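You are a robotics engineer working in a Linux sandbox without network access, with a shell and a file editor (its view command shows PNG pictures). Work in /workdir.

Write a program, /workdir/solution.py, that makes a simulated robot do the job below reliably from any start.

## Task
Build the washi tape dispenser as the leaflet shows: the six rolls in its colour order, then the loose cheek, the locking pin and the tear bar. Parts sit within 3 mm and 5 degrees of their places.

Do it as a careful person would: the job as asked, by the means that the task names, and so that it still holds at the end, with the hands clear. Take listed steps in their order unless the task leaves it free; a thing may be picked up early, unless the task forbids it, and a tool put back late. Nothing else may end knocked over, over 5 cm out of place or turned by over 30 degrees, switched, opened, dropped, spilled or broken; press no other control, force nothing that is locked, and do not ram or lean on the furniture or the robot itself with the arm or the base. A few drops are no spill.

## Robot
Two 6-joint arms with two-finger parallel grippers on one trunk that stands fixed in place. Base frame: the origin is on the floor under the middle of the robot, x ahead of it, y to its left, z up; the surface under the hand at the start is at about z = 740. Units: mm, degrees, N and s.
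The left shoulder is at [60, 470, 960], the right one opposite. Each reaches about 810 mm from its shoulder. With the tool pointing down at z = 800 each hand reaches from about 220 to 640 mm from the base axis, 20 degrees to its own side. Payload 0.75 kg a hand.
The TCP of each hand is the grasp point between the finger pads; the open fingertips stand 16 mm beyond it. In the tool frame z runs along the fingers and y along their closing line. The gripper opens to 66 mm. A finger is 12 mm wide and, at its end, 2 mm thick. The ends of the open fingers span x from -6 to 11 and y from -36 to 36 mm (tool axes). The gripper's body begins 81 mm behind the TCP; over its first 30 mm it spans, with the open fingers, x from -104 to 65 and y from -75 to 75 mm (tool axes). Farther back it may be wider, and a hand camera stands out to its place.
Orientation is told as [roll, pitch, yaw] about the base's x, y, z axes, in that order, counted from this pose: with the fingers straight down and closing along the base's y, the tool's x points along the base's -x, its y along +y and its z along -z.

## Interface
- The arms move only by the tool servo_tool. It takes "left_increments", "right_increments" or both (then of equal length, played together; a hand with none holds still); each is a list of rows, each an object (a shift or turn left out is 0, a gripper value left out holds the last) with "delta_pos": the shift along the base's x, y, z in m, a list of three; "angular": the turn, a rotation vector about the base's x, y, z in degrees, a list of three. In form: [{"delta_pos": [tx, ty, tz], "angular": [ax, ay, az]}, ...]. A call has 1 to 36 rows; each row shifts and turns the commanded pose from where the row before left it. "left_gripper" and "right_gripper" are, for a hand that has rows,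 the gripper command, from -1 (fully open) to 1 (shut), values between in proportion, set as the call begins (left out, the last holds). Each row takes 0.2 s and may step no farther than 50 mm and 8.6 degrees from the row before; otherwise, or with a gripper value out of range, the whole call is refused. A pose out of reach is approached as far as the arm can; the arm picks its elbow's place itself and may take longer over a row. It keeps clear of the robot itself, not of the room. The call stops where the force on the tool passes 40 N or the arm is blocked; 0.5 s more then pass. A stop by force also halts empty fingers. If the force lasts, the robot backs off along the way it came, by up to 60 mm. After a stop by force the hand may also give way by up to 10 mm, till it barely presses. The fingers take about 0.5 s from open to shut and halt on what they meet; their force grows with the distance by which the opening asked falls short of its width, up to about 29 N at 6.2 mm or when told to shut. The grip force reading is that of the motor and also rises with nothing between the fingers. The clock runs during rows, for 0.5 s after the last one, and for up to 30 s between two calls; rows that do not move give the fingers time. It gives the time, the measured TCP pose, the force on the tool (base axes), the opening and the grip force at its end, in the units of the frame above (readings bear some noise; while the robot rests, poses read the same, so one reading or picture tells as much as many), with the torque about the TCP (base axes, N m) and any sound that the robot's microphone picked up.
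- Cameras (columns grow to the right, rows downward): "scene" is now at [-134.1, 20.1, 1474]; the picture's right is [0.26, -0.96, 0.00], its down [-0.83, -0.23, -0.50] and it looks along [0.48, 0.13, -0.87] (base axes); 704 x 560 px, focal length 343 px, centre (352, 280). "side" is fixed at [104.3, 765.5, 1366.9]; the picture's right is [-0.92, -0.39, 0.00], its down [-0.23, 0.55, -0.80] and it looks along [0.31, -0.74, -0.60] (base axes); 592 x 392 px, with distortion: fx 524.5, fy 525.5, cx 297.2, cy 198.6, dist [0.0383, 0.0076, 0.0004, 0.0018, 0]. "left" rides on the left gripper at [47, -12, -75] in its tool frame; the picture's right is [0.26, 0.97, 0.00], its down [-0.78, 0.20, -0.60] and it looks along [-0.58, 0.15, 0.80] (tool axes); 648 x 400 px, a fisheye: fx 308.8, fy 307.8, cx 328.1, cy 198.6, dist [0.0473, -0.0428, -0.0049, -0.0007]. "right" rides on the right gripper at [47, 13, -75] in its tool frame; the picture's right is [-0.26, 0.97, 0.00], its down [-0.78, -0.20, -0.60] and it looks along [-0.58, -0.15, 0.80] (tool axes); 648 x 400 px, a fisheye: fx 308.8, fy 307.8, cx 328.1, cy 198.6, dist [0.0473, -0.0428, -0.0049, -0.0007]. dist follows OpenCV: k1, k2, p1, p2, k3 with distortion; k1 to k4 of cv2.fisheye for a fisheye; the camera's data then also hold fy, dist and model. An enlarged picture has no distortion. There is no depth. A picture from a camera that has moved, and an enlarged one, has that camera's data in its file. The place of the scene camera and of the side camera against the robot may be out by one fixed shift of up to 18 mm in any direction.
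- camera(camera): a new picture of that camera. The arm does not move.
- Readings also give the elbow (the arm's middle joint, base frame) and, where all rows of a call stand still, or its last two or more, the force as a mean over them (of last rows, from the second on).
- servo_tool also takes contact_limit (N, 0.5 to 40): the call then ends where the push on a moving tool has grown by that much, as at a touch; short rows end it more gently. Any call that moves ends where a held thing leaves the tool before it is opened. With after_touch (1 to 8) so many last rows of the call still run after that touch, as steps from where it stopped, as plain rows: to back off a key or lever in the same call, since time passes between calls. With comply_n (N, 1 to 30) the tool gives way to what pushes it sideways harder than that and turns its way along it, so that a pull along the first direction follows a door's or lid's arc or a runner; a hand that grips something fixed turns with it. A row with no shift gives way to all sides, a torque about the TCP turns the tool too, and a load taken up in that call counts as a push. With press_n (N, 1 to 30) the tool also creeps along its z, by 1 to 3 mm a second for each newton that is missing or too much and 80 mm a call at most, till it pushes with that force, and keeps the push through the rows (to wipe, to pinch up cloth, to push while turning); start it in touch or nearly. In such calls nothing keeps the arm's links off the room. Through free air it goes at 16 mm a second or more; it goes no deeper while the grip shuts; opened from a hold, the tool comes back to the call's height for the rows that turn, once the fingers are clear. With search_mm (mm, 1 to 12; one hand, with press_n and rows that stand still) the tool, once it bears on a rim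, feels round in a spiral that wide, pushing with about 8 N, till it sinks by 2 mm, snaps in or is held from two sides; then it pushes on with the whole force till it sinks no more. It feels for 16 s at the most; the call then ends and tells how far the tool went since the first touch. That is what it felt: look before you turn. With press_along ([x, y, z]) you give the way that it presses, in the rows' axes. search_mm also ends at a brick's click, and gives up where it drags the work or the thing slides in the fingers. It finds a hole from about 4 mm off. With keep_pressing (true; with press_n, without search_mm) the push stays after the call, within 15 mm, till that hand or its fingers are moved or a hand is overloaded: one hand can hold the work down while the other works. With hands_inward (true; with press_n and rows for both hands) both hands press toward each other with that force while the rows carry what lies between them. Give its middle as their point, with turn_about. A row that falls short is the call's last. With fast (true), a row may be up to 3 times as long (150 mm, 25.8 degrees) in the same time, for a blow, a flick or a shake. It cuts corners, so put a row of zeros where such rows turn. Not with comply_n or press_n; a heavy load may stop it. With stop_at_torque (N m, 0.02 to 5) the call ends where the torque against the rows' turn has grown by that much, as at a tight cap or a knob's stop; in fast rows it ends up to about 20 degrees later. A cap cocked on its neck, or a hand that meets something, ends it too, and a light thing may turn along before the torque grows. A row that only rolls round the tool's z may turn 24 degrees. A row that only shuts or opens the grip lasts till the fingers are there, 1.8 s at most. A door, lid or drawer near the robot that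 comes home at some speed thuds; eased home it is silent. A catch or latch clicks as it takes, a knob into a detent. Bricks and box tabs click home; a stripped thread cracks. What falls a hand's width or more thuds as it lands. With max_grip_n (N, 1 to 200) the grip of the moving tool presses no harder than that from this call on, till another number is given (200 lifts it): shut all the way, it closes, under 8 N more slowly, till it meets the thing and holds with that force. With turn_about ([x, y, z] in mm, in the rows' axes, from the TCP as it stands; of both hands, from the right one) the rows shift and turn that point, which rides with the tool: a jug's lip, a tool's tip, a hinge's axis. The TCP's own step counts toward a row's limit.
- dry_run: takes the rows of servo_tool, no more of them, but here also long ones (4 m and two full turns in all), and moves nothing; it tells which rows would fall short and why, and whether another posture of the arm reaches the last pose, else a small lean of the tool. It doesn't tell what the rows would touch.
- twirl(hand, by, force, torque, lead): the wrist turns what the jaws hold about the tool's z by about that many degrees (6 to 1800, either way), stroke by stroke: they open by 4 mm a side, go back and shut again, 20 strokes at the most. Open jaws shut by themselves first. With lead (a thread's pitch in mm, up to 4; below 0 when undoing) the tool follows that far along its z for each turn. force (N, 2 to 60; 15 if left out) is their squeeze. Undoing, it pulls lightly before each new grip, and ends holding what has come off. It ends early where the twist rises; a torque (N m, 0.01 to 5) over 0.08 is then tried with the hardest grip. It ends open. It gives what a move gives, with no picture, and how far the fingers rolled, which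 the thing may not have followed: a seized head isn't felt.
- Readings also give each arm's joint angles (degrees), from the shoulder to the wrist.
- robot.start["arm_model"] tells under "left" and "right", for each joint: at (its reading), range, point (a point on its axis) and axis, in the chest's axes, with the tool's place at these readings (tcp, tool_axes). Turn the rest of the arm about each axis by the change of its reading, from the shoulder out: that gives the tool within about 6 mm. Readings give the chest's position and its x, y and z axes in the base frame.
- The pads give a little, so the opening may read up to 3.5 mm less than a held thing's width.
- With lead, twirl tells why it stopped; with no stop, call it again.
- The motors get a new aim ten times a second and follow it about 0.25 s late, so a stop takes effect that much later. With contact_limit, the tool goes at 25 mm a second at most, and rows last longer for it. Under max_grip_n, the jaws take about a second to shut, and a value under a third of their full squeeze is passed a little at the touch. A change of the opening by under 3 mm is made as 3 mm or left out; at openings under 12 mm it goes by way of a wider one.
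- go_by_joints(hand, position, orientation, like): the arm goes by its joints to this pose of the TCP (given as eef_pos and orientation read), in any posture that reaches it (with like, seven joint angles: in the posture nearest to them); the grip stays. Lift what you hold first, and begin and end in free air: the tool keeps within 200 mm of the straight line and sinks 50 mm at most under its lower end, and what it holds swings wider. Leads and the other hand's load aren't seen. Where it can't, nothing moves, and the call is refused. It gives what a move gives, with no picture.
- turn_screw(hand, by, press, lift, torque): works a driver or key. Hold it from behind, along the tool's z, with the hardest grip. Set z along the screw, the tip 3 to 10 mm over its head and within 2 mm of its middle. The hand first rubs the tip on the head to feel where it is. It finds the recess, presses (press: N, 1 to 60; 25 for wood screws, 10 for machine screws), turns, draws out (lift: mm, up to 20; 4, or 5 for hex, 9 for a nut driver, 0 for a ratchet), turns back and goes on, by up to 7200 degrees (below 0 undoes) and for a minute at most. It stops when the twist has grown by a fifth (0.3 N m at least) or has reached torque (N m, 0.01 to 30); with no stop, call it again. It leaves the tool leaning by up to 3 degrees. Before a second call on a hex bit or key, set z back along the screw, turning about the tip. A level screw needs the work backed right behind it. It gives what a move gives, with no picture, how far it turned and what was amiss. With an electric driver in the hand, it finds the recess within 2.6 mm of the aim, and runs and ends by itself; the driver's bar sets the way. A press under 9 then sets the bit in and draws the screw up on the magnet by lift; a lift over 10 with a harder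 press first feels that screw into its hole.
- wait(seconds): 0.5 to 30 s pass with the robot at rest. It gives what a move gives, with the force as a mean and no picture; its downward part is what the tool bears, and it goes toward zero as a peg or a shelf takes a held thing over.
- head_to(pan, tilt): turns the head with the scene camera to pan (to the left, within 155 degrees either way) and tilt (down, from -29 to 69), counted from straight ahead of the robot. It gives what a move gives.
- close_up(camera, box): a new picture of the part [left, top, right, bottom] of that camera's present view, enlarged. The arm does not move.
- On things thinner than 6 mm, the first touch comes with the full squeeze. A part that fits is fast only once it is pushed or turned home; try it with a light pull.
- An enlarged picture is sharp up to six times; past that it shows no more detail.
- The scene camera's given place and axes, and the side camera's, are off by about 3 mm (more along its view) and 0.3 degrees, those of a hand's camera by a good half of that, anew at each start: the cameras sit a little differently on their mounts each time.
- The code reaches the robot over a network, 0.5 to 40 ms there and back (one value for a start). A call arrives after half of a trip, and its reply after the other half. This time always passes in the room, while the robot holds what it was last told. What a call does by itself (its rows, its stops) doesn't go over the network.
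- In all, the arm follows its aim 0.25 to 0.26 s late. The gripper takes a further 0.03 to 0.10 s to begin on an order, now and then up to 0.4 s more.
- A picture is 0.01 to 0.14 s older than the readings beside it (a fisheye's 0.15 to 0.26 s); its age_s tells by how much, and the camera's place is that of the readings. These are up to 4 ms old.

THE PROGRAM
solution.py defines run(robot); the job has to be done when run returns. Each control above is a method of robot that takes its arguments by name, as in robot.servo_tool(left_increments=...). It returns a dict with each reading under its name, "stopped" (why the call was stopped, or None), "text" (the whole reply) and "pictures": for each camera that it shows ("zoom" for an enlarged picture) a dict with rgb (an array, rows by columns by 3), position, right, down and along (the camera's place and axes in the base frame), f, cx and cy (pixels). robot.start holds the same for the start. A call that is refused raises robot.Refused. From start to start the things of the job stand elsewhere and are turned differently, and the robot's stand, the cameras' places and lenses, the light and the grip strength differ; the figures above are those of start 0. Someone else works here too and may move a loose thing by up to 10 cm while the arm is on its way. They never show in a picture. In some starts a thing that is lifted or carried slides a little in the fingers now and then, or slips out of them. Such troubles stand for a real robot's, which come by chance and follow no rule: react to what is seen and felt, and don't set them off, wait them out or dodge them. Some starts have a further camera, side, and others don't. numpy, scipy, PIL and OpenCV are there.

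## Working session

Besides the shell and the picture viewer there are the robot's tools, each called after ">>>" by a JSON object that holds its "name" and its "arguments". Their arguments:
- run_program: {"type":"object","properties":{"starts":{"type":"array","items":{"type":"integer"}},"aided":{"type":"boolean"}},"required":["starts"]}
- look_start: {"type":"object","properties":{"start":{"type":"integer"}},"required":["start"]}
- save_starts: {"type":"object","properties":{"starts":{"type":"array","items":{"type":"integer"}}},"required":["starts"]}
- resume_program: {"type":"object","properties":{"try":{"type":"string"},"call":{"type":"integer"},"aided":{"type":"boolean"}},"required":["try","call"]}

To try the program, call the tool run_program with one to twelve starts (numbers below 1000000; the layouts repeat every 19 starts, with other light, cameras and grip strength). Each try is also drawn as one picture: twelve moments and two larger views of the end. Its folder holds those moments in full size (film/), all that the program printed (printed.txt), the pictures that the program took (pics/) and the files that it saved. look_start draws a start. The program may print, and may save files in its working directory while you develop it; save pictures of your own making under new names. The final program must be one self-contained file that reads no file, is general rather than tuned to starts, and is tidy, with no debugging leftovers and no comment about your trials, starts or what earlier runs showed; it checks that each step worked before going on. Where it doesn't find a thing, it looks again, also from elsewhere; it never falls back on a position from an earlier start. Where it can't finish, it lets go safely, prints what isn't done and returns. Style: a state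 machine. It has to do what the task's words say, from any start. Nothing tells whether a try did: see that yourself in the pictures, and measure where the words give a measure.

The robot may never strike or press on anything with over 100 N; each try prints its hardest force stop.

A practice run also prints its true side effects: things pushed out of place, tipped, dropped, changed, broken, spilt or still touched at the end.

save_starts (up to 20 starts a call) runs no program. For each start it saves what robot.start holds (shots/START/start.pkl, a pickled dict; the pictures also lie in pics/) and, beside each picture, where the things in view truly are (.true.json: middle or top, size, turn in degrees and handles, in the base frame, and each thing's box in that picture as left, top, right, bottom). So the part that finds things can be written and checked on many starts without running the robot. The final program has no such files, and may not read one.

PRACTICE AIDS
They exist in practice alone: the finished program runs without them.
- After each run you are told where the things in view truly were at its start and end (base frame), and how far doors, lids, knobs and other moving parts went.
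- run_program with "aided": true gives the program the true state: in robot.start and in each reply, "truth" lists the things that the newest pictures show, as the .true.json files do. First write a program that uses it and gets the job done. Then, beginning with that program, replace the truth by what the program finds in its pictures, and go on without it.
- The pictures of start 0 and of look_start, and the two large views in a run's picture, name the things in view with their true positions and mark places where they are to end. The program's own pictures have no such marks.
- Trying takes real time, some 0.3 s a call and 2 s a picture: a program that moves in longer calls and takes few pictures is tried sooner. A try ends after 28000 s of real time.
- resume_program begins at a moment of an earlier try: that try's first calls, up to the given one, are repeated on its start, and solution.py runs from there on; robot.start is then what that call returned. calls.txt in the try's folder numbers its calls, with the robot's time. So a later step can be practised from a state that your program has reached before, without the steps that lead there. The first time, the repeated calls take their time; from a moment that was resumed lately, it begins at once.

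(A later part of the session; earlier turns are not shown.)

>>> {"name": "run_program", "arguments": {"starts": [113,114,117,119,120,121]}}

```text
start 113: the program ran to its end; ended at 925 s after 565 calls; force stops 0; side effects: none; picture: runs/027_start113/film.png
truly, at the start (base frame, mm): dispenser stand middle [410.0, -4.0, 782.0], turned 109.0 degrees; washi roll middle [284.0, -279.0, 767.0], turned -108.0 degrees; washi roll middle [406.0, 275.0, 767.0], turned -81.0 degrees; washi roll middle [389.0, 384.0, 767.0], turned -81.0 degrees; washi roll middle [267.0, -332.0, 767.0], turned -108.0 degrees; washi roll middle [398.0, 330.0, 767.0], turned -81.0 degrees; washi roll middle [301.0, -227.0, 767.0], turned -108.0 degrees; loose cheek middle [505.0, -224.0, 776.0], turned -85.0 degrees; locking pin middle [529.0, 186.0, 790.0], turned -72.0 degrees; tear bar middle [499.0, 279.0, 776.0], turned -72.0 degrees; roll rest middle [284.0, -279.0, 745.0], turned -108.0 degrees; parts block middle [506.0, 258.0, 753.0], turned -72.0 degrees; roll rest middle [398.0, 330.0, 745.0], turned -81.0 degrees; leaflet middle [706.0, -7.0, 873.0], turned -100.0 degrees
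truly, at the end (base frame, mm): dispenser stand middle [331.0, -45.0, 782.0], turned 110.0 degrees; washi roll middle [342.0, -96.0, 794.0], turned -160.0 degrees; washi roll middle [336.0, -79.0, 794.0], turned -159.0 degrees; washi roll middle [388.0, 384.0, 767.0], turned -144.0 degrees; washi roll middle [268.0, -332.0, 767.0], turned -19.0 degrees; washi roll middle [397.0, 330.0, 767.0], turned -173.0 degrees; washi roll middle [302.0, -227.0, 767.0], turned -18.0 degrees; loose cheek middle [318.0, -4.0, 788.0], turned 110.0 degrees; locking pin middle [305.0, 4.0, 798.0], turned -38.0 degrees; tear bar middle [499.0, 279.0, 776.0], turned -72.0 degrees; roll rest middle [397.0, 330.0, 745.0], turned -81.0 degrees; roll rest middle [285.0, -280.0, 745.0], turned -108.0 degrees; parts block middle [506.0, 258.0, 753.0], turned -72.0 degrees
carry: dropped at [328. -41. 877.]
carry: dropped at [386. 196. 809.]
carry: dropped at [350.   6. 874.]
[cheek c394 n46] carry: the left arm stopped: stopped in row 11 (left hand): the held thing left the tool; the commanded pose is now the measured one
carry: dropped at [436. 100. 846.]
The dispenser is built.
calls 565 looks 69 cpu 210

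start 114: the program ran to its end; ended at 896 s after 555 calls; force stops 0; side effects: none; picture: runs/027_start114/film.png
truly, at the start (base frame, mm): dispenser stand middle [383.0, -12.0, 782.0], turned 162.0 degrees; washi roll middle [288.0, -195.0, 767.0], turned -67.0 degrees; washi roll middle [380.0, 260.0, 767.0], turned -74.0 degrees; washi roll middle [350.0, 366.0, 767.0], turned -74.0 degrees; washi roll middle [309.0, -246.0, 767.0], turned -67.0 degrees; washi roll middle [365.0, 313.0, 767.0], turned -74.0 degrees; washi roll middle [267.0, -144.0, 767.0], turned -67.0 degrees; loose cheek middle [549.0, -203.0, 776.0], turned -105.0 degrees; locking pin middle [532.0, 168.0, 790.0], turned -76.0 degrees; tear bar middle [507.0, 263.0, 776.0], turned -76.0 degrees; roll rest middle [288.0, -195.0, 745.0], turned -67.0 degrees; roll rest middle [365.0, 313.0, 745.0], turned -74.0 degrees; parts block middle [513.0, 241.0, 753.0], turned -76.0 degrees
truly, at the end (base frame, mm): dispenser stand middle [383.0, -12.0, 782.0], turned 162.0 degrees; washi roll middle [430.0, -35.0, 794.0], turned -107.0 degrees; washi roll middle [415.0, -29.0, 794.0], turned 72.0 degrees; washi roll middle [350.0, 366.0, 767.0], turned -149.0 degrees; washi roll middle [311.0, -244.0, 767.0], turned 19.0 degrees; washi roll middle [364.0, 313.0, 767.0], turned -165.0 degrees; washi roll middle [271.0, -142.0, 767.0], turned 22.0 degrees; loose cheek middle [343.0, 3.0, 788.0], turned 162.0 degrees; locking pin middle [329.0, -3.0, 798.0], turned 5.0 degrees; tear bar middle [507.0, 263.0, 776.0], turned -76.0 degrees; roll rest middle [364.0, 313.0, 745.0], turned -74.0 degrees; roll rest middle [291.0, -193.0, 745.0], turned -68.0 degrees;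 parts block middle [513.0, 241.0, 753.0], turned -76.0 degrees
carry: dropped at [318. -26. 872.]
carry: dropped at [312.   6. 857.]
carry: dropped at [409. -49. 904.]
carry: dropped at [547. 165. 847.]
The dispenser is built.
calls 555 looks 66 cpu 166

start 117: the program ran to its end; ended at 950 s after 610 calls; force stops 0; side effects: none; picture: runs/027_start117/film.png
truly, at the start (base frame, mm): dispenser stand middle [387.0, -21.0, 782.0], turned -48.0 degrees; washi roll middle [243.0, -319.0, 767.0], turned -79.0 degrees; washi roll middle [266.0, 126.0, 767.0], turned -82.0 degrees; washi roll middle [251.0, 235.0, 767.0], turned -82.0 degrees; washi roll middle [254.0, -373.0, 767.0], turned -79.0 degrees; washi roll middle [258.0, 180.0, 767.0], turned -82.0 degrees; washi roll middle [233.0, -265.0, 767.0], turned -79.0 degrees; loose cheek middle [435.0, -264.0, 776.0], turned -101.0 degrees; locking pin middle [388.0, 171.0, 790.0], turned -90.0 degrees; tear bar middle [389.0, 269.0, 776.0], turned -90.0 degrees; roll rest middle [258.0, 180.0, 745.0], turned -82.0 degrees; roll rest middle [243.0, -319.0, 745.0], turned -79.0 degrees; parts block middle [389.0, 246.0, 753.0], turned -90.0 degrees; leaflet middle [673.0, -35.0, 873.0], turned -83.0 degrees
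truly, at the end (base frame, mm): dispenser stand middle [370.0, 18.0, 782.0], turned -55.0 degrees; washi roll middle [346.0, 64.0, 794.0], turned 35.0 degrees; washi roll middle [355.0, 52.0, 794.0], turned -145.0 degrees; washi roll middle [251.0, 235.0, 767.0], turned 8.0 degrees; washi roll middle [253.0, -373.0, 767.0], turned -169.0 degrees; washi roll middle [258.0, 181.0, 767.0], turned 10.0 degrees; washi roll middle [231.0, -266.0, 767.0], turned -169.0 degrees; loose cheek middle [392.0, -18.0, 788.0], turned -55.0 degrees; locking pin middle [407.0, -23.0, 798.0], turned 27.0 degrees; tear bar middle [389.0, 269.0, 776.0], turned -90.0 degrees; roll rest middle [242.0, -320.0, 745.0], turned -79.0 degrees; parts block middle [389.0, 246.0, 753.0], turned -90.0 degrees; roll rest middle [258.0, 181.0, 745.0], turned -82.0 degrees
[blue roll c25 n3] draw_near: the stand is not where it was
carry: dropped at [ 247. -323.  831.]
carry: dropped at [397.   3. 897.]
carry: dropped at [ 441. -269.  796.]
carry: dropped at [428. -52. 906.]
[pin c477 n61] pick: the fingers have not got the pin
The dispenser is built.
calls 610 looks 76 cpu 165

start 119: the program ran to its end; ended at 1117 s after 700 calls; force stops 0; side effects: none; picture: runs/027_start119/film.png
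truly, at the start (base frame, mm): dispenser stand middle [469.0, 38.0, 782.0], turned -15.0 degrees; washi roll middle [387.0, -257.0, 767.0], turned -93.0 degrees; washi roll middle [416.0, 270.0, 767.0], turned -54.0 degrees; washi roll middle [351.0, 359.0, 767.0], turned -54.0 degrees; washi roll middle [384.0, -312.0, 767.0], turned -93.0 degrees; washi roll middle [384.0, 314.0, 767.0], turned -54.0 degrees; washi roll middle [390.0, -202.0, 767.0], turned -93.0 degrees; loose cheek middle [578.0, -92.0, 776.0], turned -97.0 degrees; locking pin middle [631.0, 275.0, 790.0], turned -90.0 degrees; tear bar middle [630.0, 373.0, 776.0], turned -90.0 degrees; roll rest middle [387.0, -257.0, 745.0], turned -93.0 degrees; roll rest middle [384.0, 314.0, 745.0], turned -54.0 degrees; parts block middle [631.0, 350.0, 753.0], turned -90.0 degrees
truly, at the end (base frame, mm): dispenser stand middle [388.0, 16.0, 782.0], turned -15.0 degrees; washi roll middle [340.0, 36.0, 794.0], turned -105.0 degrees; washi roll middle [356.0, 32.0, 794.0], turned -105.0 degrees; washi roll middle [352.0, 359.0, 767.0], turned -128.0 degrees; washi roll middle [383.0, -312.0, 767.0], turned 177.0 degrees; washi roll middle [385.0, 315.0, 767.0], turned 37.0 degrees; washi roll middle [389.0, -202.0, 767.0], turned 177.0 degrees; loose cheek middle [429.0, 2.0, 788.0], turned -15.0 degrees; locking pin middle [443.0, 9.0, 798.0], turned 163.0 degrees; tear bar middle [630.0, 373.0, 776.0], turned -90.0 degrees; roll rest middle [385.0, 315.0, 745.0], turned -53.0 degrees; roll rest middle [386.0, -257.0, 745.0], turned -93.0 degrees; parts block middle [630.0, 350.0, 753.0], turned -90.0 degrees
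carry: dropped at [ 440. -113.  859.]
carry: dropped at [479. 121. 874.]
carry: dropped at [476. -25. 895.]
[cheek c374 n43] carry: the right arm stopped: stopped in row 4 (right hand): the held thing left the tool; the commanded pose is now the measured one
carry: dropped at [547.  87. 852.]
The dispenser is built.
calls 700 looks 80 cpu 215

start 120: the program ran to its end; ended at 803 s after 529 calls; force stops 0; side effects: none; picture: runs/027_start120/film.png
truly, at the start (base frame, mm): dispenser stand middle [396.0, 57.0, 782.0], turned -44.0 degrees; washi roll middle [250.0, -263.0, 767.0], turned -79.0 degrees; washi roll middle [297.0, 246.0, 767.0], turned -109.0 degrees; washi roll middle [333.0, 350.0, 767.0], turned -109.0 degrees; washi roll middle [260.0, -317.0, 767.0], turned -79.0 degrees; washi roll middle [315.0, 298.0, 767.0], turned -109.0 degrees; washi roll middle [240.0, -209.0, 767.0], turned -79.0 degrees; loose cheek middle [495.0, -201.0, 776.0], turned -51.0 degrees; locking pin middle [430.0, 251.0, 790.0], turned -98.0 degrees; tear bar middle [443.0, 348.0, 776.0], turned -98.0 degrees; roll rest middle [250.0, -263.0, 745.0], turned -79.0 degrees; roll rest middle [315.0, 298.0, 745.0], turned -109.0 degrees; leaflet middle [682.0, -40.0, 873.0], turned -90.0 degrees; parts block middle [440.0, 325.0, 753.0], turned -98.0 degrees
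truly, at the end (base frame, mm): dispenser stand middle [396.0, 58.0, 782.0], turned -43.0 degrees; washi roll middle [363.0, 99.0, 794.0], turned 47.0 degrees; washi roll middle [375.0, 88.0, 794.0], turned 47.0 degrees; washi roll middle [332.0, 350.0, 767.0], turned 174.0 degrees; washi roll middle [261.0, -316.0, 767.0], turned 11.0 degrees; washi roll middle [314.0, 298.0, 767.0], turned 161.0 degrees; washi roll middle [240.0, -208.0, 767.0], turned 11.0 degrees; loose cheek middle [426.0, 28.0, 788.0], turned -43.0 degrees; locking pin middle [441.0, 26.0, 798.0], turned 157.0 degrees; tear bar middle [443.0, 348.0, 776.0], turned -98.0 degrees; roll rest middle [314.0, 298.0, 745.0], turned -110.0 degrees; parts block middle [440.0, 326.0, 753.0], turned -98.0 degrees; roll rest middle [251.0, -262.0, 745.0], turned -79.0 degrees
carry: dropped at [372. -99. 866.]
carry: dropped at [464.   2. 865.]
carry: dropped at [ 499. -161.  815.]
carry: dropped at [465. 168. 911.]
[pin c397 n47] pick: the fingers have not got the pin
The dispenser is built.
calls 529 looks 61 cpu 145

start 121: the program ran to its end; ended at 1033 s after 666 calls; force stops 0; side effects: none; picture: runs/027_start121/film.png
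truly, at the start (base frame, mm): dispenser stand middle [451.0, 55.0, 782.0], turned 94.0 degrees; washi roll middle [338.0, -257.0, 767.0], turned -114.0 degrees; washi roll middle [309.0, 214.0, 767.0], turned -94.0 degrees; washi roll middle [317.0, 324.0, 767.0], turned -94.0 degrees; washi roll middle [316.0, -307.0, 767.0], turned -114.0 degrees; washi roll middle [313.0, 269.0, 767.0], turned -94.0 degrees; washi roll middle [360.0, -207.0, 767.0], turned -114.0 degrees; loose cheek middle [396.0, -111.0, 776.0], turned -98.0 degrees; locking pin middle [556.0, 155.0, 790.0], turned -92.0 degrees; tear bar middle [559.0, 253.0, 776.0], turned -92.0 degrees; roll rest middle [338.0, -257.0, 745.0], turned -114.0 degrees; roll rest middle [313.0, 269.0, 745.0], turned -94.0 degrees; parts block middle [558.0, 230.0, 753.0], turned -92.0 degrees
truly, at the end (base frame, mm): dispenser stand middle [308.0, 17.0, 782.0], turned 94.0 degrees; washi roll middle [305.0, -35.0, 794.0], turned 4.0 degrees; washi roll middle [304.0, -18.0, 794.0], turned -176.0 degrees; washi roll middle [317.0, 324.0, 767.0], turned -2.0 degrees; washi roll middle [314.0, -307.0, 767.0], turned 157.0 degrees; washi roll middle [314.0, 269.0, 767.0], turned -3.0 degrees; washi roll middle [358.0, -206.0, 767.0], turned 157.0 degrees; loose cheek middle [309.0, 60.0, 788.0], turned 94.0 degrees; locking pin middle [298.0, 71.0, 798.0], turned 108.0 degrees; tear bar middle [558.0, 253.0, 776.0], turned -92.0 degrees; roll rest middle [314.0, 269.0, 745.0], turned -94.0 degrees; roll rest middle [336.0, -256.0, 745.0], turned -113.0 degrees
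carry: dropped at [ 365. -212.  876.]
carry: dropped at [317. 181. 795.]
carry: dropped at [ 408. -107.  815.]
carry: dropped at [516. 129. 858.]
[pin c543 n65] carry: the stand is not where it was
[pin c555 n67] carry: the stand is not where it was
[pin c567 n69] carry: the stand is not where it was
[pin c580 n71] carry: the stand is not where it was
The dispenser is built.
calls 666 looks 84 cpu 157
```

```bash
cd /workdir && for s in 113 119; do echo "--- $s"; grep -B9 -A2 "left the tool" runs/027_start$s/dev.txt | sed -E 's/ +/ /g; s/\[ /[/g; s/ \]/]/g; s/\. / /g; s/\.\]/]/g' | cut -c1-170 | head -14; done; echo --- 121; grep -E "DROP pin" -A60 runs/027_start121/dev.txt | grep -E "look|plan|TROUBLE" | sed -E 's/ +/ /g; s/\[ /[/g; s/ \]/]/g; s/\. / /g; s/\.\]/]/g' | cut -c1-170; echo; grep -B4 "not got" runs/027_start117/dev.txt runs/027_start120/dev.txt -h | sed -E 's/ +/ /g' | cut -c1-150
```

```text
--- 113
 638.2 == prepare cheek call 377
 638.2 plan left 10.7 stand [42 7 56.3] lean 35 55 cpu 2.4
 638.2 == pick cheek call 378
 651.2 travel left 35 miss [-3.2 3.4 0 0.9 0.1 -0.1] lead [3.7 -2.1 -14 -0.1 -0.7 0.4]
 651.2 look 45 c381 | che 0.98/535 || grip tool [-2.2 -0 0.3 -0 0.1 -0.2] w 65.5
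 653.7 look 46 c383 | che 0.94/588 || grip tool [-0.2 -0.1 0.2 0 0.1 -0] w 65.5
 661.3 feel True 6 [0.1 0.2 -0.5 0.1 -0 0] F [-1.1, 2.6, 2.2]
 665.1 feel True 2 [0.4 -0.6 0.4 -0.2 -0.3 -0.1] F [1.9, -1.0, -4.0]
 665.1 == carry cheek call 392
 675.9 NOTE stopped in row 11 (left hand): the held thing left the tool; the commanded pose is now the measured one ['heard: thud', 'stopped in row 11 (left hand): the he
 675.9 TROUBLE Trouble('the left arm stopped: stopped in row 11 (left hand): the held thing left the tool; the commanded pose is now the measured one')
 675.9 == recover cheek call 394
 685.2 feel True 7 [0.1 0.6 -0.2 -0.3 -0.1 -0] F [2.1, -2.8, -3.2]
--- 119
 549.5 == prepare cheek call 352
 549.5 plan right 4.9 stand [42 7 56.3] lean 42 48 cpu 0.2
 549.5 == pick cheek call 352
 566.5 travel right 50 miss [-0.8 -1.1 -0.4 0.2 -0.8 0.6] lead [0.8 0.3 -14.7 -0.7 0.3 -0.3]
 566.5 look 42 c355 | che 0.91/904 || grip tool [0.5 -0.5 -1 -0 0.1 0.1] w 50.1
 568.9 look 43 c357 | che 0.86/735 || grip tool [0.6 -0.2 -0.1 -0.3 0.2 -0] w 50.1
 582.1 feel True 11 [-0.3 -0.2 0.1 -0 -0.1 -0.2] F [-4.7, -2.2, 2.3]
 587.0 feel True 3 [-0.3 -0.1 -1.4 -0 0.1 -0.1] F [3.0, 1.6, -2.9]
 587.0 == carry cheek call 372
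 596.1 NOTE stopped in row 4 (right hand): the held thing left the tool; the commanded pose is now the measured one ['heard: thud', 'stopped in row 4 (right hand): the he
 596.1 TROUBLE Trouble('the right arm stopped: stopped in row 4 (right hand): the held thing left the tool; the commanded pose is now the measured one')
 596.1 == recover cheek call 374
 605.4 feel True 7 [0.5 0.2 0.6 0.5 -0.2 -0.2] F [4.9, 3.6, -2.6]
--- 121
 766.0 plan right 8.9 stand [55.2 7 14] lean 39 48 cpu 1.3
 781.4 look 63 c523 | pin 0.96/499 || grip tool [-0.3 0.7 -0.1 0.1 0 0.3] w 43.9
 785.0 look 64 c526 | pin 0.96/635 || grip tool [-0 0.6 -0.1 0 -0 0.1] w 43.9
 810.7 look 65 c543 | sta 0.34/647 || grip [0 0 0 0 0 0] tool [0 0 0 0 0 0] at [83 2.8 94] [0.1 0.5 -89.9] w 14.0
 810.7 TROUBLE Trouble('the stand is not where it was')
 826.1 plan right 6.2 stand [55.2 7 14] lean 0 48 cpu 1.9
 841.5 look 67 c555 | sta 0.40/650 || grip [0 0 0 0 0 0] tool [0 0 0 0 0 0] at [78.7 6.8 90.1] [-0.3 0.2 -90.1] w 14.0
 841.5 TROUBLE Trouble('the stand is not where it was')
 857.7 plan right 7.4 stand [55.2 7 14] lean 0 48 cpu 1.8
 873.1 look 69 c567 | sta 0.40/649 || grip [0 0 0 0 0 0] tool [0 0 0 0 0 0] at [77.6 6.3 89.3] [-0.7 0.2 -89.9] w 14.0
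 873.1 TROUBLE Trouble('the stand is not where it was')
 889.5 plan right 8.6 stand [55.2 7 14] lean 1 48 cpu 3.5
 906.7 look 71 c580 | sta 0.38/640 || grip [0 0 0 0 0 0] tool [0 0 0 0 0 0] at [79.3 6 90.3] [-0.2 -0.1 -89.8] w 14.0
 906.7 TROUBLE Trouble('the stand is not where it was')
 923.1 plan right 9.5 stand [55.2 7 14] lean 0 48 cpu 3.7
 938.6 look 73 c593 | sta 0.91/1842 || grip [-0.3 1.2 -0.1 -0 -0.5 0] tool [5.5 2 -6.3 -0.1 0.6 -0.2] at [79.3 3.4 84.7] [0.6 -0.2 30.1] w 14.0
 947.0 look 74 c600 | sta 0.87/1790 | pin 0.89/746 || grip [-0.3 -0.3 -0.1 0 0 -0] tool [6.2 0.3 11 -1 7.3 0.2] at [55.7 12.8 89] [7.1 -1.5 30.5] w 14.0
 957.5 look 75 c608 | sta 0.89/1787 || grip [0.3 0.1 0.1 0 0.1 -0] tool [-1.1 1 -6.8 0.2 -3.1 -0] at [83 2.5 85] [-3.4 0.8 29.7] w 14.0
 962.2 look 76 c612 | sta 0.90/1823 || grip [-0.3 -0.1 -0.1 0 -0.1 0] tool [-1.2 -0.4 -5.5 0.6 -2.9 -0] at [82 4.5 87.3] [-2.8 0.2 30.2] w 14.0

 723.3 travel right 46 miss [-3. -1.6 0.1 -0.6 0.1 0.3] lead [ 3.9 1.2 -13.2 0.3 -0.3 -0.1]
 723.3 look 60 c465 | pin 0.91/533 || grip tool [-0.1 -0.1 0.6 0.6 -0.5 -0.3] w 18.2
 727.1 look 61 c468 | pin 0.86/638 || grip tool [ 0.7 -0.9 1.3 0. -0.7 -0.1] w 18.2
 737.2 feel True 8 [ 0.2 -0. -0.6 0. -0.1 0.1] F [-2.1, -0.6, 0.1]
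 738.8 TROUBLE Trouble('the fingers have not got the pin')
--
 586.7 travel left 47 miss [-2.5 2.9 -2.4 0.5 0. -0.1] lead [ 4.5 -3. -11.6 -0.3 -0.3 0.2]
 586.7 look 46 c387 | pin 0.88/522 || grip tool [ 0.4 3.2 0.7 0.2 -0.9 0.9] w 18.0
 589.8 look 47 c389 | pin 0.81/609 || grip tool [ 0.9 0.3 0. -0. 0.2 0. ] w 18.0
 598.6 feel True 7 [-0.5 -0.5 0.4 -0.2 0.1 0. ] F [-5.4, 4.4, 1.0]
 600.1 TROUBLE Trouble('the fingers have not got the pin')
```

```bash
cd /workdir && ls && wc -l src/*.py && cat build.py && cat src/90_dev.py
```

```text
build.py
c1.py
c2.py
c3.py
c4.py
c5.py
c6.py
c7.py
cal.py
collect.py
dims.json
e1.py
e2.py
e3.py
e4.py
e5.py
e6.py
ed.py
ex.py
exp.py
f1.py
f2.py
f3.py
fin.py
hp.py
kin.py
lay.py
leaflets.json
lg.sh
load.py
m6.npy
m6.py
m7.py
m8.npy
m8.py
mont.py
mv.py
mv2.py
mv3.py
mvd.py
ov.py
p1.py
p1_new.txt
p1_nodraw.txt
p2.py
p3.py
p3a.txt
p3b.txt
p4.py
pal.pkl
pal.py
pal2.py
pics
plot.py
r1.py
r10.py
r11.py
r2.py
r3.py
r4.py
r5.py
r6.py
r7.py
r8.py
r9.py
rl.py
runs
s1.py
s2.py
s3.py
shots
solution.py
solution_025.py
src
src_020
src_022
src_023
src_025
start0
t.py
t1.py
t1.txt
t2.py
t2.txt
t3.py
views1.pkl
views2.pkl
vm.py
world.py
    82 src/10_geom.py
    89 src/20_mesh.py
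    26 src/25_palette.py
    96 src/27_parts.py
   283 src/30_vision.py
   269 src/40_world.py
   259 src/50_arm.py
   371 src/60_plan.py
   431 src/70_job.py
   126 src/90_dev.py
  2032 total
import glob,sys
fs=sorted(glob.glob('/workdir/src/[1-8]*.py'))+(['/workdir/src/90_dev.py'] if 'final' not in sys.argv else [])
s='\n\n\n'.join(open(f).read().strip('\n') for f in fs)+'\n'
compile(s,'solution.py','exec');open('/workdir/solution.py','w').write(s);print(len(s.split('\n')),'lines')


# ================================================================ DEV
import time as _time, pickle as _pickle, traceback as _tb
np.set_printoptions(linewidth=200, suppress=True, precision=1)
_D = dict(n=0, f=open('dev.txt', 'w'), moves=[], truth={}, t=0, views=[])
def _log(*a):
    print('%6.1f' % _D['t'], *a, file=_D['f'], flush=True)
def _overlay(v, things, wanted):
    im = np.ascontiguousarray(v.rgb).copy()
    for c in v.contours(things, wanted):
        for p, pl in zip(v.project(apply(c.thing.pose, c.model)), c.plain):
            cv2.circle(im, tuple(np.round(p * 8).astype(int).tolist()), 7, (0, 255, 255) if pl else (255, 0, 255), -1, cv2.LINE_AA, 3)
    return im
def _save(v, things, tag):
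    _D['n'] += 1
    cv2.imwrite('o%03d_%s.jpg' % (_D['n'], tag.replace(' ', '')), _overlay(v, things, [t for t in things if t.name not in ('finger', 'deck')])[..., ::-1], [1, 80])
    return _D['n']
class _Robot:
    def __init__(s, r): s.r = r; s.start = r.start; s.Refused = r.Refused; s.calls = 0
    def __getattr__(s, n):
        def call(**k):
            s.calls += 1
            r = getattr(s.r, n)(**k); _D['t'] = r.get('t', _D['t']); _D['calls'] = s.calls
            if r.get('truth'): _D['truth'] = r['truth']
            if n == 'servo_tool':
                _D['reply'] = r
                if r['stopped'] or 'reach' in r['text'] or 'sound' in r['text'] or 'heard' in r['text']:
                    _log('NOTE', r['stopped'], [l for l in r['text'].split('\n') if not l.startswith(('left', 'right', 'chest', 'head', 't:', 'truth'))])
            return r
        return call
_refit = refit
def refit(view, things, wanted, free, node, *a, **k):
    before = node.local; fit = _refit(view, things, wanted, free, node, *a, **k)
    _D['last'] = _D.get('last', '') + ' | %s %.2f/%d' % (wanted[0].name[:3], *fit.support(wanted[0]))
    return fit
_picture = Arm.picture
def picture(s):
    v = _picture(s); _D['view'] = v, _D['job'].head.known() + s.fingers
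    return v
Arm.picture = picture
_look = HandEye.look
def look(s, arm, target=None, anew=False):
    _D['last'] = ''; job = _D['job']; _D['view'] = None
    _D['views'].append(dict(n=_D['n'] + 1, call=_D['calls'] + 1, arm=arm.name, target=job.head.things.index(target) if target else None, white=arm.white,
        things=[(t.local, t.parent and t.parent.name) for t in job.head.things], bias=arm.bias.copy(), spread=arm.spread.copy(), joints=arm.joints, opening=arm.opening, grip=arm.grip.local, settled=arm.settled, anew=anew, head=(job.head.mount.local, job.head.camera.local, job.head.white)))
    g0, t0 = arm.grip.local, arm.tool.local; _D['view'] = None
    try: _look(s, arm, target, anew)
    finally:
        _D['last'] += ' || grip %s tool %s' % (change(g0, arm.grip.local) if arm.held else '', change(t0, arm.tool.local))
        if _D['view']:
            n = _save(*_D['view'], arm.name)
            rel = ''
            if arm.held and target: 
                m = inv(target.pose) @ arm.held.pose; rel = 'at %s %s' % (m[:3, 3], rotvec(m))
            _log('look', n, 'c%d' % _D['calls'], _D['last'], rel, 'w', arm.opening)
            if target and arm.held and arm.held.kind.material == BRASS and job.head.views:
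                _D['n'] -= 1; _save(job.head.views[-1], _D['view'][1], 'z')
HandEye.look = look
_follow = Arm.follow
def follow(s, path, *a, **k):
    q0, lead = s.joints.copy(), s.lead.copy()
    _follow(s, path, *a, **k)
    _D['moves'].append((s.name, _D['t'], q0, np.array(path)[-1], s.joints.copy(), lead, np.array(path)[-2] if len(path) > 1 else q0, None, len(path), a, s.held is not None, _D['reply'][s.name + '_ft_force'], change(s.tool_at(np.array(path)[-1]), s.tool.pose)))
    if len(path) > 4: _log('travel', s.name, len(path), 'miss', _D['moves'][-1][-1], 'lead', s.lead)
Arm.follow = follow
_feel = Arm.feel
def feel(s, goal, *a, **k):
    n = _D['calls']; ok = _feel(s, goal, *a, **k)
    _log('  feel', ok, _D['calls'] - n, change(goal, s.tool.pose), 'F', _D['reply'][s.name + '_ft_force'])
    return ok
Arm.feel = feel
_inspect = Job.inspect
def inspect(s):
    _inspect(s); n = _save(s.head.view_of(s.stand.centre, 115), s.head.known(), 'scene')
    _log('inspect', n, *['%s %s%s' % (p.name, apply(p.local, p.middle) - apply(p.place, p.middle), '' if s.seated(p, 2.4) else ' OFF') for p in s.mounted()])
Job.inspect = inspect
def _wrap(name):
    f = getattr(Job, name)
    def g(s):
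        t0 = _time.process_time(); _log('==', name, s.part.name if s.part else '', 'call', _D.get('calls', 0))
        try: out = f(s)
        except Exception as e:
            _log('TROUBLE', repr(e)); print('[%s c%d n%d]' % (s.part.name if s.part else '', _D.get('calls', 0), _D['n']), end=' '); raise
        if name == 'survey' or name == 'choose' and _D.get('was') == 'recover':
            n = _save(s.head.overview(), s.head.known(), 'all'); _log('found', n, s.head.error, 'missing', [t.name for t in s.head.things if not t.located])
        _D['was'] = name
        if name == 'prepare' or name == 'resume':
            h = s.plan.hold; loc = s.part.located; lean = lambda t: round(angle(t[:3, 2], (0, 0, -1)))
            _log('plan', h.arm.name, round(s.plan.cost, 1), s.plan.anchor.name, s.plan.route[-1].where[:3, 3], 'lean', loc and lean(s.part.pose @ h.grasp), lean(s.plan.anchor.pose @ s.plan.route[-1].where @ h.grasp), 'cpu', round(_time.process_time() - t0, 1))
        return out
    g.__name__ = name; setattr(Job, name, g)
for _n in 'survey choose search draw_near prepare pick carry insert release recover resume finish'.split():
    if hasattr(Job, _n): _wrap(_n)
SKIP = False
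_choose = Job.choose
def choose(s):
    if SKIP: s.order = [p for p in s.order if p.handling is not ROLL or p is s.order[0] and False]
    return _choose(s)
Job.choose = choose
DROP = [0, 1, 6, 7]
if DROP:
    Job.TROUBLES = 40
    _carry, _choose2 = Job.carry, Job.choose
    def carry(s):
        if s.part not in _D['dropped']:
            _D['dropped'].append(s.part); arm = s.arm; path = s.planner.path(arm, s.tool_for(s.plan.route[0])); share = _D['rng'].uniform(0.05, 1)
            arm.travel(path[:max(int(share * len(path)), 1)]); _log('DROP', s.part.name, round(share, 2), s.part.centre)
            arm.rest(66, 3); arm.rest(0, 4); raise Trouble('dropped at %s' % s.part.centre.round())
        return _carry(s)
    def choose(s):
        if 'rng' not in _D:
            _D['rng'], _D['dropped'] = np.random.default_rng(int(abs(s.robot.start['left_eef_pos'][0]) * 10)), []
            s.order = [s.order[k] for k in DROP]
        for p in [p for p in s.order if s.tries[p] >= 6 and p not in s.done and p.parent is not s.stand]:
            s.order.remove(p); print('GAVE UP', p.name)
        return _choose2(s)
    Job.carry, Job.choose = carry, choose
def run(robot):
    job = _D['job'] = Job(_Robot(robot))
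    try: job.run()
    except Exception: print(_tb.format_exc()[-900:]); _log(_tb.format_exc())
    _pickle.dump(_D['moves'], open('moves.pkl', 'wb')); _pickle.dump(_D['views'], open('looks.pkl', 'wb'))
    for a in job.arms: _log(a.name, 'bias', a.bias[:9])
    _pickle.dump({t.name: t.pose for t in job.head.known()}, open('end.pkl', 'wb'))
    print('calls', _D.get('calls'), 'looks', _D['n'], 'cpu', round(_time.process_time()))
```

```bash
cd /workdir && cat src/70_job.py
```

```text
# ---------------------------------------------------------------- the hand cameras

def refit(views, things, wanted, free, node, steps, limit, always=False):
    """Fits the wanted things; if the pictures don't bear out the first, also from other starts of one frame."""
    start = {frame: frame.local for frame in free}

    def fitted(local, reaches):
        for frame in free:
            frame.local = start[frame]
        node.local = local
        fit = Fit(views, things, wanted, free, reaches, start)
        return sum(fit.support(thing)[1] for thing in wanted), fit, {frame: frame.local for frame in free}

    tried = [fitted(node.local, (14, 9, 5, 3))]
    if always or tried[0][1].support(wanted[0])[0] < 0.75:
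        for frame in free:
            frame.local = start[frame]
        view, starts = views[0], []
        for step in steps:
            node.local = changed(start[node], np.array(step, float))
            pixels, gain = view.best_shift(things, wanted, limit)
            camera = view.camera.pose
            move = camera[:3, :2] @ pixels * apply(inv(camera), wanted[0].centre)[2] / view.f
            node.put(pose(-move if view.camera.rides_on(node) else move) @ node.pose, node.parent)
            starts.append((gain, node.local))
        tried += [fitted(local, (24, 14, 9, 5, 3)) for _, local in sorted(starts, key=lambda item: -item[0])[:3]]
    _, fit, found = max(tried, key=lambda item: item[0])
    for frame in free:
        frame.local = found[frame]
    return fit


class HandEye:
    """Tells by a hand's camera where the hand is against the things, and how a part lies in it.

    Brass that is seen end on only mirrors what is round it, so a brass part is measured at the stand
    alone, where the head's camera sees it from the side as well.
    """

    FIRM, LOOSE = (0.4, 1, 0.4, 0.05, 0.8, 0.5), (3, 1, 3, 0.3, 6, 1)
    SLIDES = [(x, 0, z, 0, a, 0) for x in (-5, 0, 5) for z in (-5, 0, 7) for a in (-26, -15, -7, 0, 7, 15, 26)]

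    def __init__(self, head):
        self.head = head

    def look(self, arm, target=None, anew=False):
        brass = arm.held and arm.held.kind.material == BRASS
        if brass and not target:
            return
        views, things = [arm.picture()], self.head.known() + arm.fingers
        seats = {thing: thing.local for thing in self.head.known() if thing.parent and thing not in (target, arm.held)}
        if brass:
            self.head.forget()
            views.append(self.head.view_of((arm.held.centre + target.centre) / 2, 115))
        near = [] if not target else [target] + [
            thing for thing in self.head.known() if thing not in (target, arm.held)
            and thing.kind.material != GREY and np.linalg.norm(thing.centre - target.centre) < 150]
        free = {arm.tool: 1.5 * arm.doubt(), **{thing: thing.slack(0.5 if thing.kind.material == TEAL else 1.5) for thing in near}}
        before = {frame: frame.local for frame in free}
        try:
            doubt = self.against(arm, views, things, near, free) if target else None
            if arm.held:
                self.in_hand(arm, views[::-1], things, anew, *((near, free, before) if brass else ([], {}, {})))
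            if target:
                arm.seen_at(arm.tool.local, doubt)
        except Trouble:
            seats = before
            raise
        finally:
            for frame, local in seats.items():
                frame.local = local

    def in_hand(self, arm, views, things, anew, near, free, origins):
        """The part is taken to lie about as it was last measured, unless a slip explains the pictures clearly better."""
        part, grip = arm.held, arm.grip

        def firm(origin):
            fit = Fit(views, things, [part] + near, {grip: self.FIRM, **free}, origins={grip: origin, **origins})
            return *fit.support(part, 3.0), {frame: frame.local for frame in (grip, *free)}

        best = firm(arm.settled)
        if best[0] < 0.92:
            refit(views, things, [part], {grip: self.LOOSE}, grip, self.SLIDES, 12)
            slipped = firm(grip.local)
            best = max(best, firm(arm.settled), key=lambda found: found[1])
            if slipped[1] > (1.02 * best[1] + 15 if anew else 1.06 * best[1] + 30):
                best, anew = slipped, True
        if best[0] < 0.4:
            grip.local = arm.settled
            raise Trouble(f'the {part.name} is not seen in the {arm.name} hand')
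        for frame, local in best[2].items():
            frame.local = local
        if anew:
            arm.settled = grip.local

    def against(self, arm, views, things, near, free):
        """Fits the hand against the first of the near things and its neighbours; tells how sure that is."""
        target, doubt, before = near[0], arm.doubt(), arm.tool.local
        rolls = [np.r_[0, 0, 0, arm.tool.pose[:3, 2] * a] for a in ((0, -4, 4, -8, 8) if doubt[3:].max() > 1.5 else (0,))]
        limit = 25 + 5 * doubt[:3].max() + 12 * doubt[3:].max()
        fit = refit(views, things, near, free, arm.tool, rolls, limit, doubt[:3].max() > 2.5)
        agreed, total = np.sum([fit.outline(thing) for thing in near if thing.rides_on(target)], axis=0)
        surprise = lambda mm, degrees: np.linalg.norm(change(before, arm.tool.local) / (doubt + np.repeat([mm, degrees], 3)))
        found = agreed > total / 2 - 40 and sum(fit.outline(thing)[0] for thing in near) > 150 and surprise(3.0, 1.2) < 5
        if not found or surprise(1.0, 0.3) > 4:
            arm.mistrust()
        if not found:
            raise Trouble(f'the {target.name} is not where it was')
        return fit.doubt[arm.tool]


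# ---------------------------------------------------------------- the job

class Job:
    """The state machine: each state does one step, checks it and returns the next state."""

    HEAD_POSES = ((0, 52), (22, 48), (-22, 48), (0, 62))
    TRIES, TROUBLES = 8, 25

    def __init__(self, robot):
        self.robot = robot
        self.arms = [Arm(robot, 'left'), Arm(robot, 'right')]
        self.stand = Part('stand', stand_kind(), STAND)
        self.rolls = {colour: Part(colour + ' roll', roll_kind(colour), ROLL) for colour in COLOURS}
        self.rest = [Part('cheek', cheek_kind(), CHEEK, CHEEK_PLACE, CHEEK_ROUTE),
                     Part('pin', pin_kind(), PIN, PIN_PLACE, PIN_ROUTE),
                     Part('tear bar', bar_kind(), BAR, BAR_PLACE, BAR_ROUTE)]
        self.holders = [Thing('block', block_kind()), Thing('rest', rest_kind()), Thing('rest', rest_kind())]
        sheet, deck = Thing('leaflet', leaflet_kind()), Thing('deck', deck_kind())
        deck.put(shift(30, 0, 820))
        self.head = Head(robot, [self.stand, *self.rolls.values(), *self.rest, *self.holders, sheet, deck])
        self.leaflet, self.eye = Leaflet(self.head, sheet), HandEye(self.head)
        self.planner = Planner(self.arms, self.head.known, self.head.free_table)
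        self.order, self.part, self.plan, self.arm = [], None, None, None
        self.done, self.tries, self.troubles = set(), Counter(), 0
        self.trail, self.nudging, self.failures = [], False, 0

    def run(self):
        state = self.survey
        while state:
            try:
                state = state()
            except (Trouble, self.robot.Refused) as trouble:
                print(f'{state.__name__}: {trouble}')
                self.troubles += 1
                self.planner.snags += [self.arm.tool.pose] if self.arm else []
                state = self.recover if self.troubles < self.TROUBLES + 3 else self.finish

    # states

    def survey(self):
        """Parks the arms, reads the leaflet and finds everything."""
        self.park()
        for pan, tilt in self.HEAD_POSES:
            self.head.aim(pan, tilt)
            if not self.leaflet.thing.located:
                self.leaflet.find()
            for group in self.groups():
                self.find_loose(group)
                self.head.level()
            colours = self.leaflet.read() if self.leaflet.thing.located else None
            if colours and self.stand.located:
                break
        else:
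            print('The stand or the leaflet is not to be found.')
            return self.finish
        for colour, place, lead in zip(colours, ROLL_PLACES, ROLL_LEADS):
            self.rolls[colour].place, self.rolls[colour].route = place, roll_route(place[0, 3] + lead)
        self.order = [self.rolls[colour] for colour in colours] + self.rest
        return self.choose

    def choose(self):
        """Checks the table and the stand, and picks the first part that isn't in its place."""
        self.inspect()
        self.done = {part for part in self.order if self.seated(part, 4.0 if self.tries[part] > 3 else 2.7 if part in self.done else 2.3)}
        self.part = next((part for part in self.order if part not in self.done), None)
        if self.part is None or self.tries[self.part] >= self.TRIES or self.troubles >= self.TROUBLES:
            return self.finish
        self.tries[self.part] += 1
        if not self.part.located:
            return self.search
        return self.prepare if self.mounted() or self.tries[self.stand] >= 3 else self.draw_near

    def search(self):
        """Looks for a missing part on the stand, then again with the head turned elsewhere, then in any pose."""
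        part = self.part
        if not self.find_on_stand(part):
            for pan, tilt in self.HEAD_POSES[1:] + self.HEAD_POSES[:1]:
                self.head.aim(pan, tilt)
                if not part.located:
                    self.head.find(part)
        if not (part.located or self.head.find(part, leaning=True)):
            raise Trouble(f'the {part.name} is not to be found')
        return self.choose if part.parent else self.prepare

    def draw_near(self):
        """If the empty stand is hard to reach, draws it by its axle to where both arms work on it with ease."""
        stand, spot = self.stand, self.planner.handy_spot(self.stand)
        if spot is None:
            return self.prepare
        hold = self.planner.transfer(stand, stand.pose, [Stage(stand.pose), Stage(spot)], self.planner.table).hold
        if hold is None:
            return self.prepare
        self.tries.update({stand: 1, self.part: -1})
        self.arm = arm = hold.arm
        self.grasp(stand, hold)
        grasp = inv(stand.pose) @ arm.tool.pose
        arm.drag(spot @ grasp)
        stand.put(shift(*(arm.tool.pose @ inv(grasp))[:2, 3], TABLE) @ turn(z=yaw_of(spot)))
        self.let_go(hold.openings[2])
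        self.park()
        return self.choose

    def prepare(self):
        self.plan = self.planner.plan(self.part, self.stand)
        if self.plan.hold is None:
            raise Trouble(f'no arm can take the {self.part.name}')
        self.arm, self.nudging = self.plan.hold.arm, self.part.parent is self.stand
        self.part.local = self.part.local @ self.plan.relabel
        return self.pick

    def pick(self):
        arm, part = self.arm, self.part
        self.grasp(part, self.plan.hold)
        seat = arm.tool.pose
        if not self.nudging and not arm.feel(shift(z=part.handling.lift) @ seat, 6, 2.2, 9):
            arm.feel(seat, 6, 2.2)
            raise Trouble(f'the {part.name} does not come free')
        arm.take(part, self.plan.hold.grasp, seat)
        self.failures = 0
        self.check_grip()
        return self.insert if self.nudging else self.carry

    def carry(self):
        arm, plan = self.arm, self.plan
        arm.travel(self.planner.path(arm, self.tool_for(plan.route[0])))
        self.check_grip()
        self.eye.look(arm, self.stand if plan.anchor is self.stand else None, anew=True)
        return self.insert

    def insert(self):
        """Leads the part from stage to stage; where it is held up, it goes one stage back."""
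        route, k, setbacks = self.plan.route, 1, 0
        while k < len(route):
            self.trail = route[:k]
            if self.bring(route[k]):
                if k == 1 and not self.nudging:
                    self.arm.free_lead = self.arm.lead
                k += 1
            else:
                k, setbacks = max(k - 1, 0), setbacks + 1
                if setbacks > 4:
                    raise Trouble(f'the {self.part.name} does not go in')
        return self.release

    def release(self):
        self.part.put(self.part.pose, self.stand if self.plan.anchor is self.stand else None)
        self.let_go(self.plan.hold.openings[2])
        self.park()
        return self.choose

    def recover(self):
        """After a step that failed: backs the hand out, with the part if it still has it, and parks."""
        arm = self.arm
        if arm and arm.held and self.gripped():
            trail, self.trail, arm.lead = self.trail, [], arm.free_lead
            if self.nudging or not all(arm.feel(self.tool_for(stage), stage.stride, 2.2) for stage in trail[::-1]):
                return self.release
        elif arm:
            self.let_go(max(arm.opening + 10, 40))
        self.park()
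        return self.resume if arm and arm.held else self.choose if self.order else self.survey

    def resume(self):
        """Plans anew for the part in the hand; after several tries it is set down, to be taken afresh."""
        arm, part = self.arm, self.part
        self.check_grip()
        self.tries[part] += 1
        self.failures += 1
        held = lambda: replace(self.plan.hold, grasp=inv(part.pose) @ arm.tool.pose)
        keep = self.failures < 3 or part.kind.material == BRASS
        if keep and self.tries[part] < self.TRIES and self.troubles < self.TROUBLES:
            self.inspect()
            self.eye.look(arm, anew=True)
            plan = self.planner.plan(part, self.stand, held())
            if plan.hold:
                self.plan = plan
                return self.carry
        plan = self.planner.setting_down(part, held())
        if plan.hold is None:
            raise Trouble(f'there is no room to set the {part.name} down')
        self.plan = plan
        arm.travel(self.planner.path(arm, self.tool_for(plan.route[0])))
        arm.feel(self.tool_for(plan.route[1]), 5)
        return self.release

    def finish(self):
        for arm in self.arms:
            if arm.held:
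                arm.rest(66, 4)
        missing = [part.name for part in self.order if not self.seated(part, 3.0)] if self.order else ['all parts']
        print('Not in place: ' + ', '.join(missing) if missing else 'The dispenser is built.')

    # steps that the states share

    def park(self):
        for arm in self.arms:
            if gap(arm.tool.pose, arm.home)[0] > 40:
                arm.travel(self.planner.path(arm, arm.home))

    def mounted(self):
        return [part for part in self.order if part.parent is self.stand]

    def groups(self):
        """The things in the order in which they are best found."""
        (cheek, pin, bar), (block, *rests) = self.rest, self.holders
        return [*self.rolls.values(), cheek], [self.stand, block], [pin, bar, *rests]

    def find_loose(self, things):
        for thing in things:
            if thing.parent is None:
                self.head.find(thing)

    def inspect(self):
        """Measures the stand and the parts on it, then all else.

        A new part is taken to bear on its seat, unless a pose astray explains the picture clearly
        better. If it isn't seen on the stand at all, it counts as loose.
        """
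        stand, mounted = self.stand, self.mounted()
        self.head.forget()
        if not self.head.find(stand):
            raise Trouble('the stand is not to be found')
        views, reaches = [self.head.view_of(stand.centre, 115)], (10, 6, 4, 3)
        left_at = {part: part.local for part in mounted if part not in self.done}
        for part in mounted:
            part.local = shift(part.local[0, 3] - part.place[0, 3]) @ part.place
        free = {part: np.multiply(part.handling.play, 1 if part in left_at else 0.25) for part in mounted}
        fit = Fit(views, self.head.known(), [stand] + mounted, {stand: stand.slack(), **free}, reaches)
        for part, (share, length) in [(part, fit.support(part, 2.4)) for part in left_at]:
            seat, part.local = part.local, left_at[part]
            astray = Fit(views, self.head.known(), [part], {part: part.slack(4)}, reaches).support(part, 2.4)
            if astray[1] > 1.12 * length + 15:
                share = astray[0]
            else:
                part.local = seat
            if share < 0.4:
                part.put(None)
        self.find_loose(thing for group in self.groups() for thing in group if thing is not stand)

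    def find_on_stand(self, part):
        """Looks for a part all along its way in."""
        views, first, best = [self.head.view_of(self.stand.centre, 115)], part.route[1].where, (0.6, None)
        for share in np.linspace(0, 1, int(gap(first, part.place)[0] / 4) + 2):
            part.parent, part.local = self.stand, changed(first, change(first, part.place) * share)
            share, length = Fit(views, self.head.known(), [part], {part: part.slack(3)}, (10, 6, 4, 3)).support(part, 2.4)
            best = max(best, (share * min(length / 120, 1), part.local), key=lambda item: item[0])
        part.parent, part.local = (None, None) if best[1] is None else (self.stand, best[1])
        return part.located

    def seated(self, part, within):
        if part.parent is not self.stand:
            return False
        tilt = max((90 - abs(90 - angle(part.local[:3, k], part.place[:3, k])) for k in part.handling.axes), default=0)
        return np.linalg.norm(apply(part.local, part.middle) - apply(part.place, part.middle)) < within and tilt < 2 * within

    def grasp(self, part, hold):
        """Comes up to the part, looking twice, and shuts the fingers on it."""
        arm, width = hold.arm, hold.openings[1]
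        far, near = (hold.grasp @ shift(z=-back) for back in self.planner.LOOK)
        arm.travel(self.planner.path(arm, part.pose @ far), opening=hold.opening_for(part))
        self.eye.look(arm, part)
        arm.go(part.pose @ near, 2.5)
        self.eye.look(arm, part)
        goal = part.pose @ hold.grasp
        if not arm.feel(goal, 6, tries=5):
            on_table = apply(goal, (0, 0, 15.5))[2] < TABLE + 9 and gap(arm.tool.pose, goal)[0] < 7
            if not on_table:
                raise Trouble(f'the fingers are held up at the {part.name}')
        arm.rest(0, 5)
        if abs(arm.opening - width) > 1.5 + 0.08 * width:
            raise Trouble(f'the fingers have not got the {part.name}')

    def gripped(self):
        """Whether the part is still held. If it slipped out at the stand, it may have stayed there."""
        arm, part = self.arm, self.part
        if arm.opening > 0.5 * self.plan.hold.openings[1]:
            return True
        if self.plan.anchor is self.stand and (self.nudging or len(self.trail) > 1):
            part.put(part.pose, self.stand)
        else:
            part.put(None)
        arm.held = None
        return False

    def check_grip(self):
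        if not self.gripped():
            raise Trouble(f'the {self.part.name} has left the fingers')

    def tool_for(self, stage):
        return self.plan.anchor.pose @ stage.where @ inv(self.part.pose) @ self.arm.tool.pose

    def bring(self, stage):
        """Moves the held part to a stage and looks, till it is there; tells whether it got there."""
        arm, part, anchor = self.arm, self.part, self.plan.anchor
        before, last = (anchor.pose @ s.where for s in self.plan.route[-2:])
        way = unit(last[:3, 3] - before[:3, 3])
        for slack in (1.0, 1.0, 1.3, 1.7):
            free = arm.feel(self.tool_for(stage), stage.stride, 0.6 * min(stage.across, stage.along, 3) + 0.2)
            self.check_grip()
            self.eye.look(arm, anchor if anchor is self.stand else None)
            miss = apply(part.pose, part.handling.keys) - apply(anchor.pose @ stage.where, part.handling.keys)
            along, across = (miss @ way).mean(), np.linalg.norm(np.cross(miss, way), axis=1).max()
            if abs(along) < slack * stage.along and across < slack * stage.across:
                return True
            if along < -stage.along and (not free and slack > 1 or along < -6 and across > 4):
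                break
        return False

    def let_go(self, opening):
        """Opens the fingers and draws them back along themselves."""
        arm, start = self.arm, self.arm.tool.pose
        arm.held, arm.lead, self.arm, self.trail = None, arm.free_lead, None, []
        arm.rest(opening, 4)
        if gap(start, arm.home)[0] > 40:
            arm.feel(start @ shift(z=-21), 7, 2.2)
            arm.go(start @ shift(z=-45), 5)


def run(robot):
    Job(robot).run()
```

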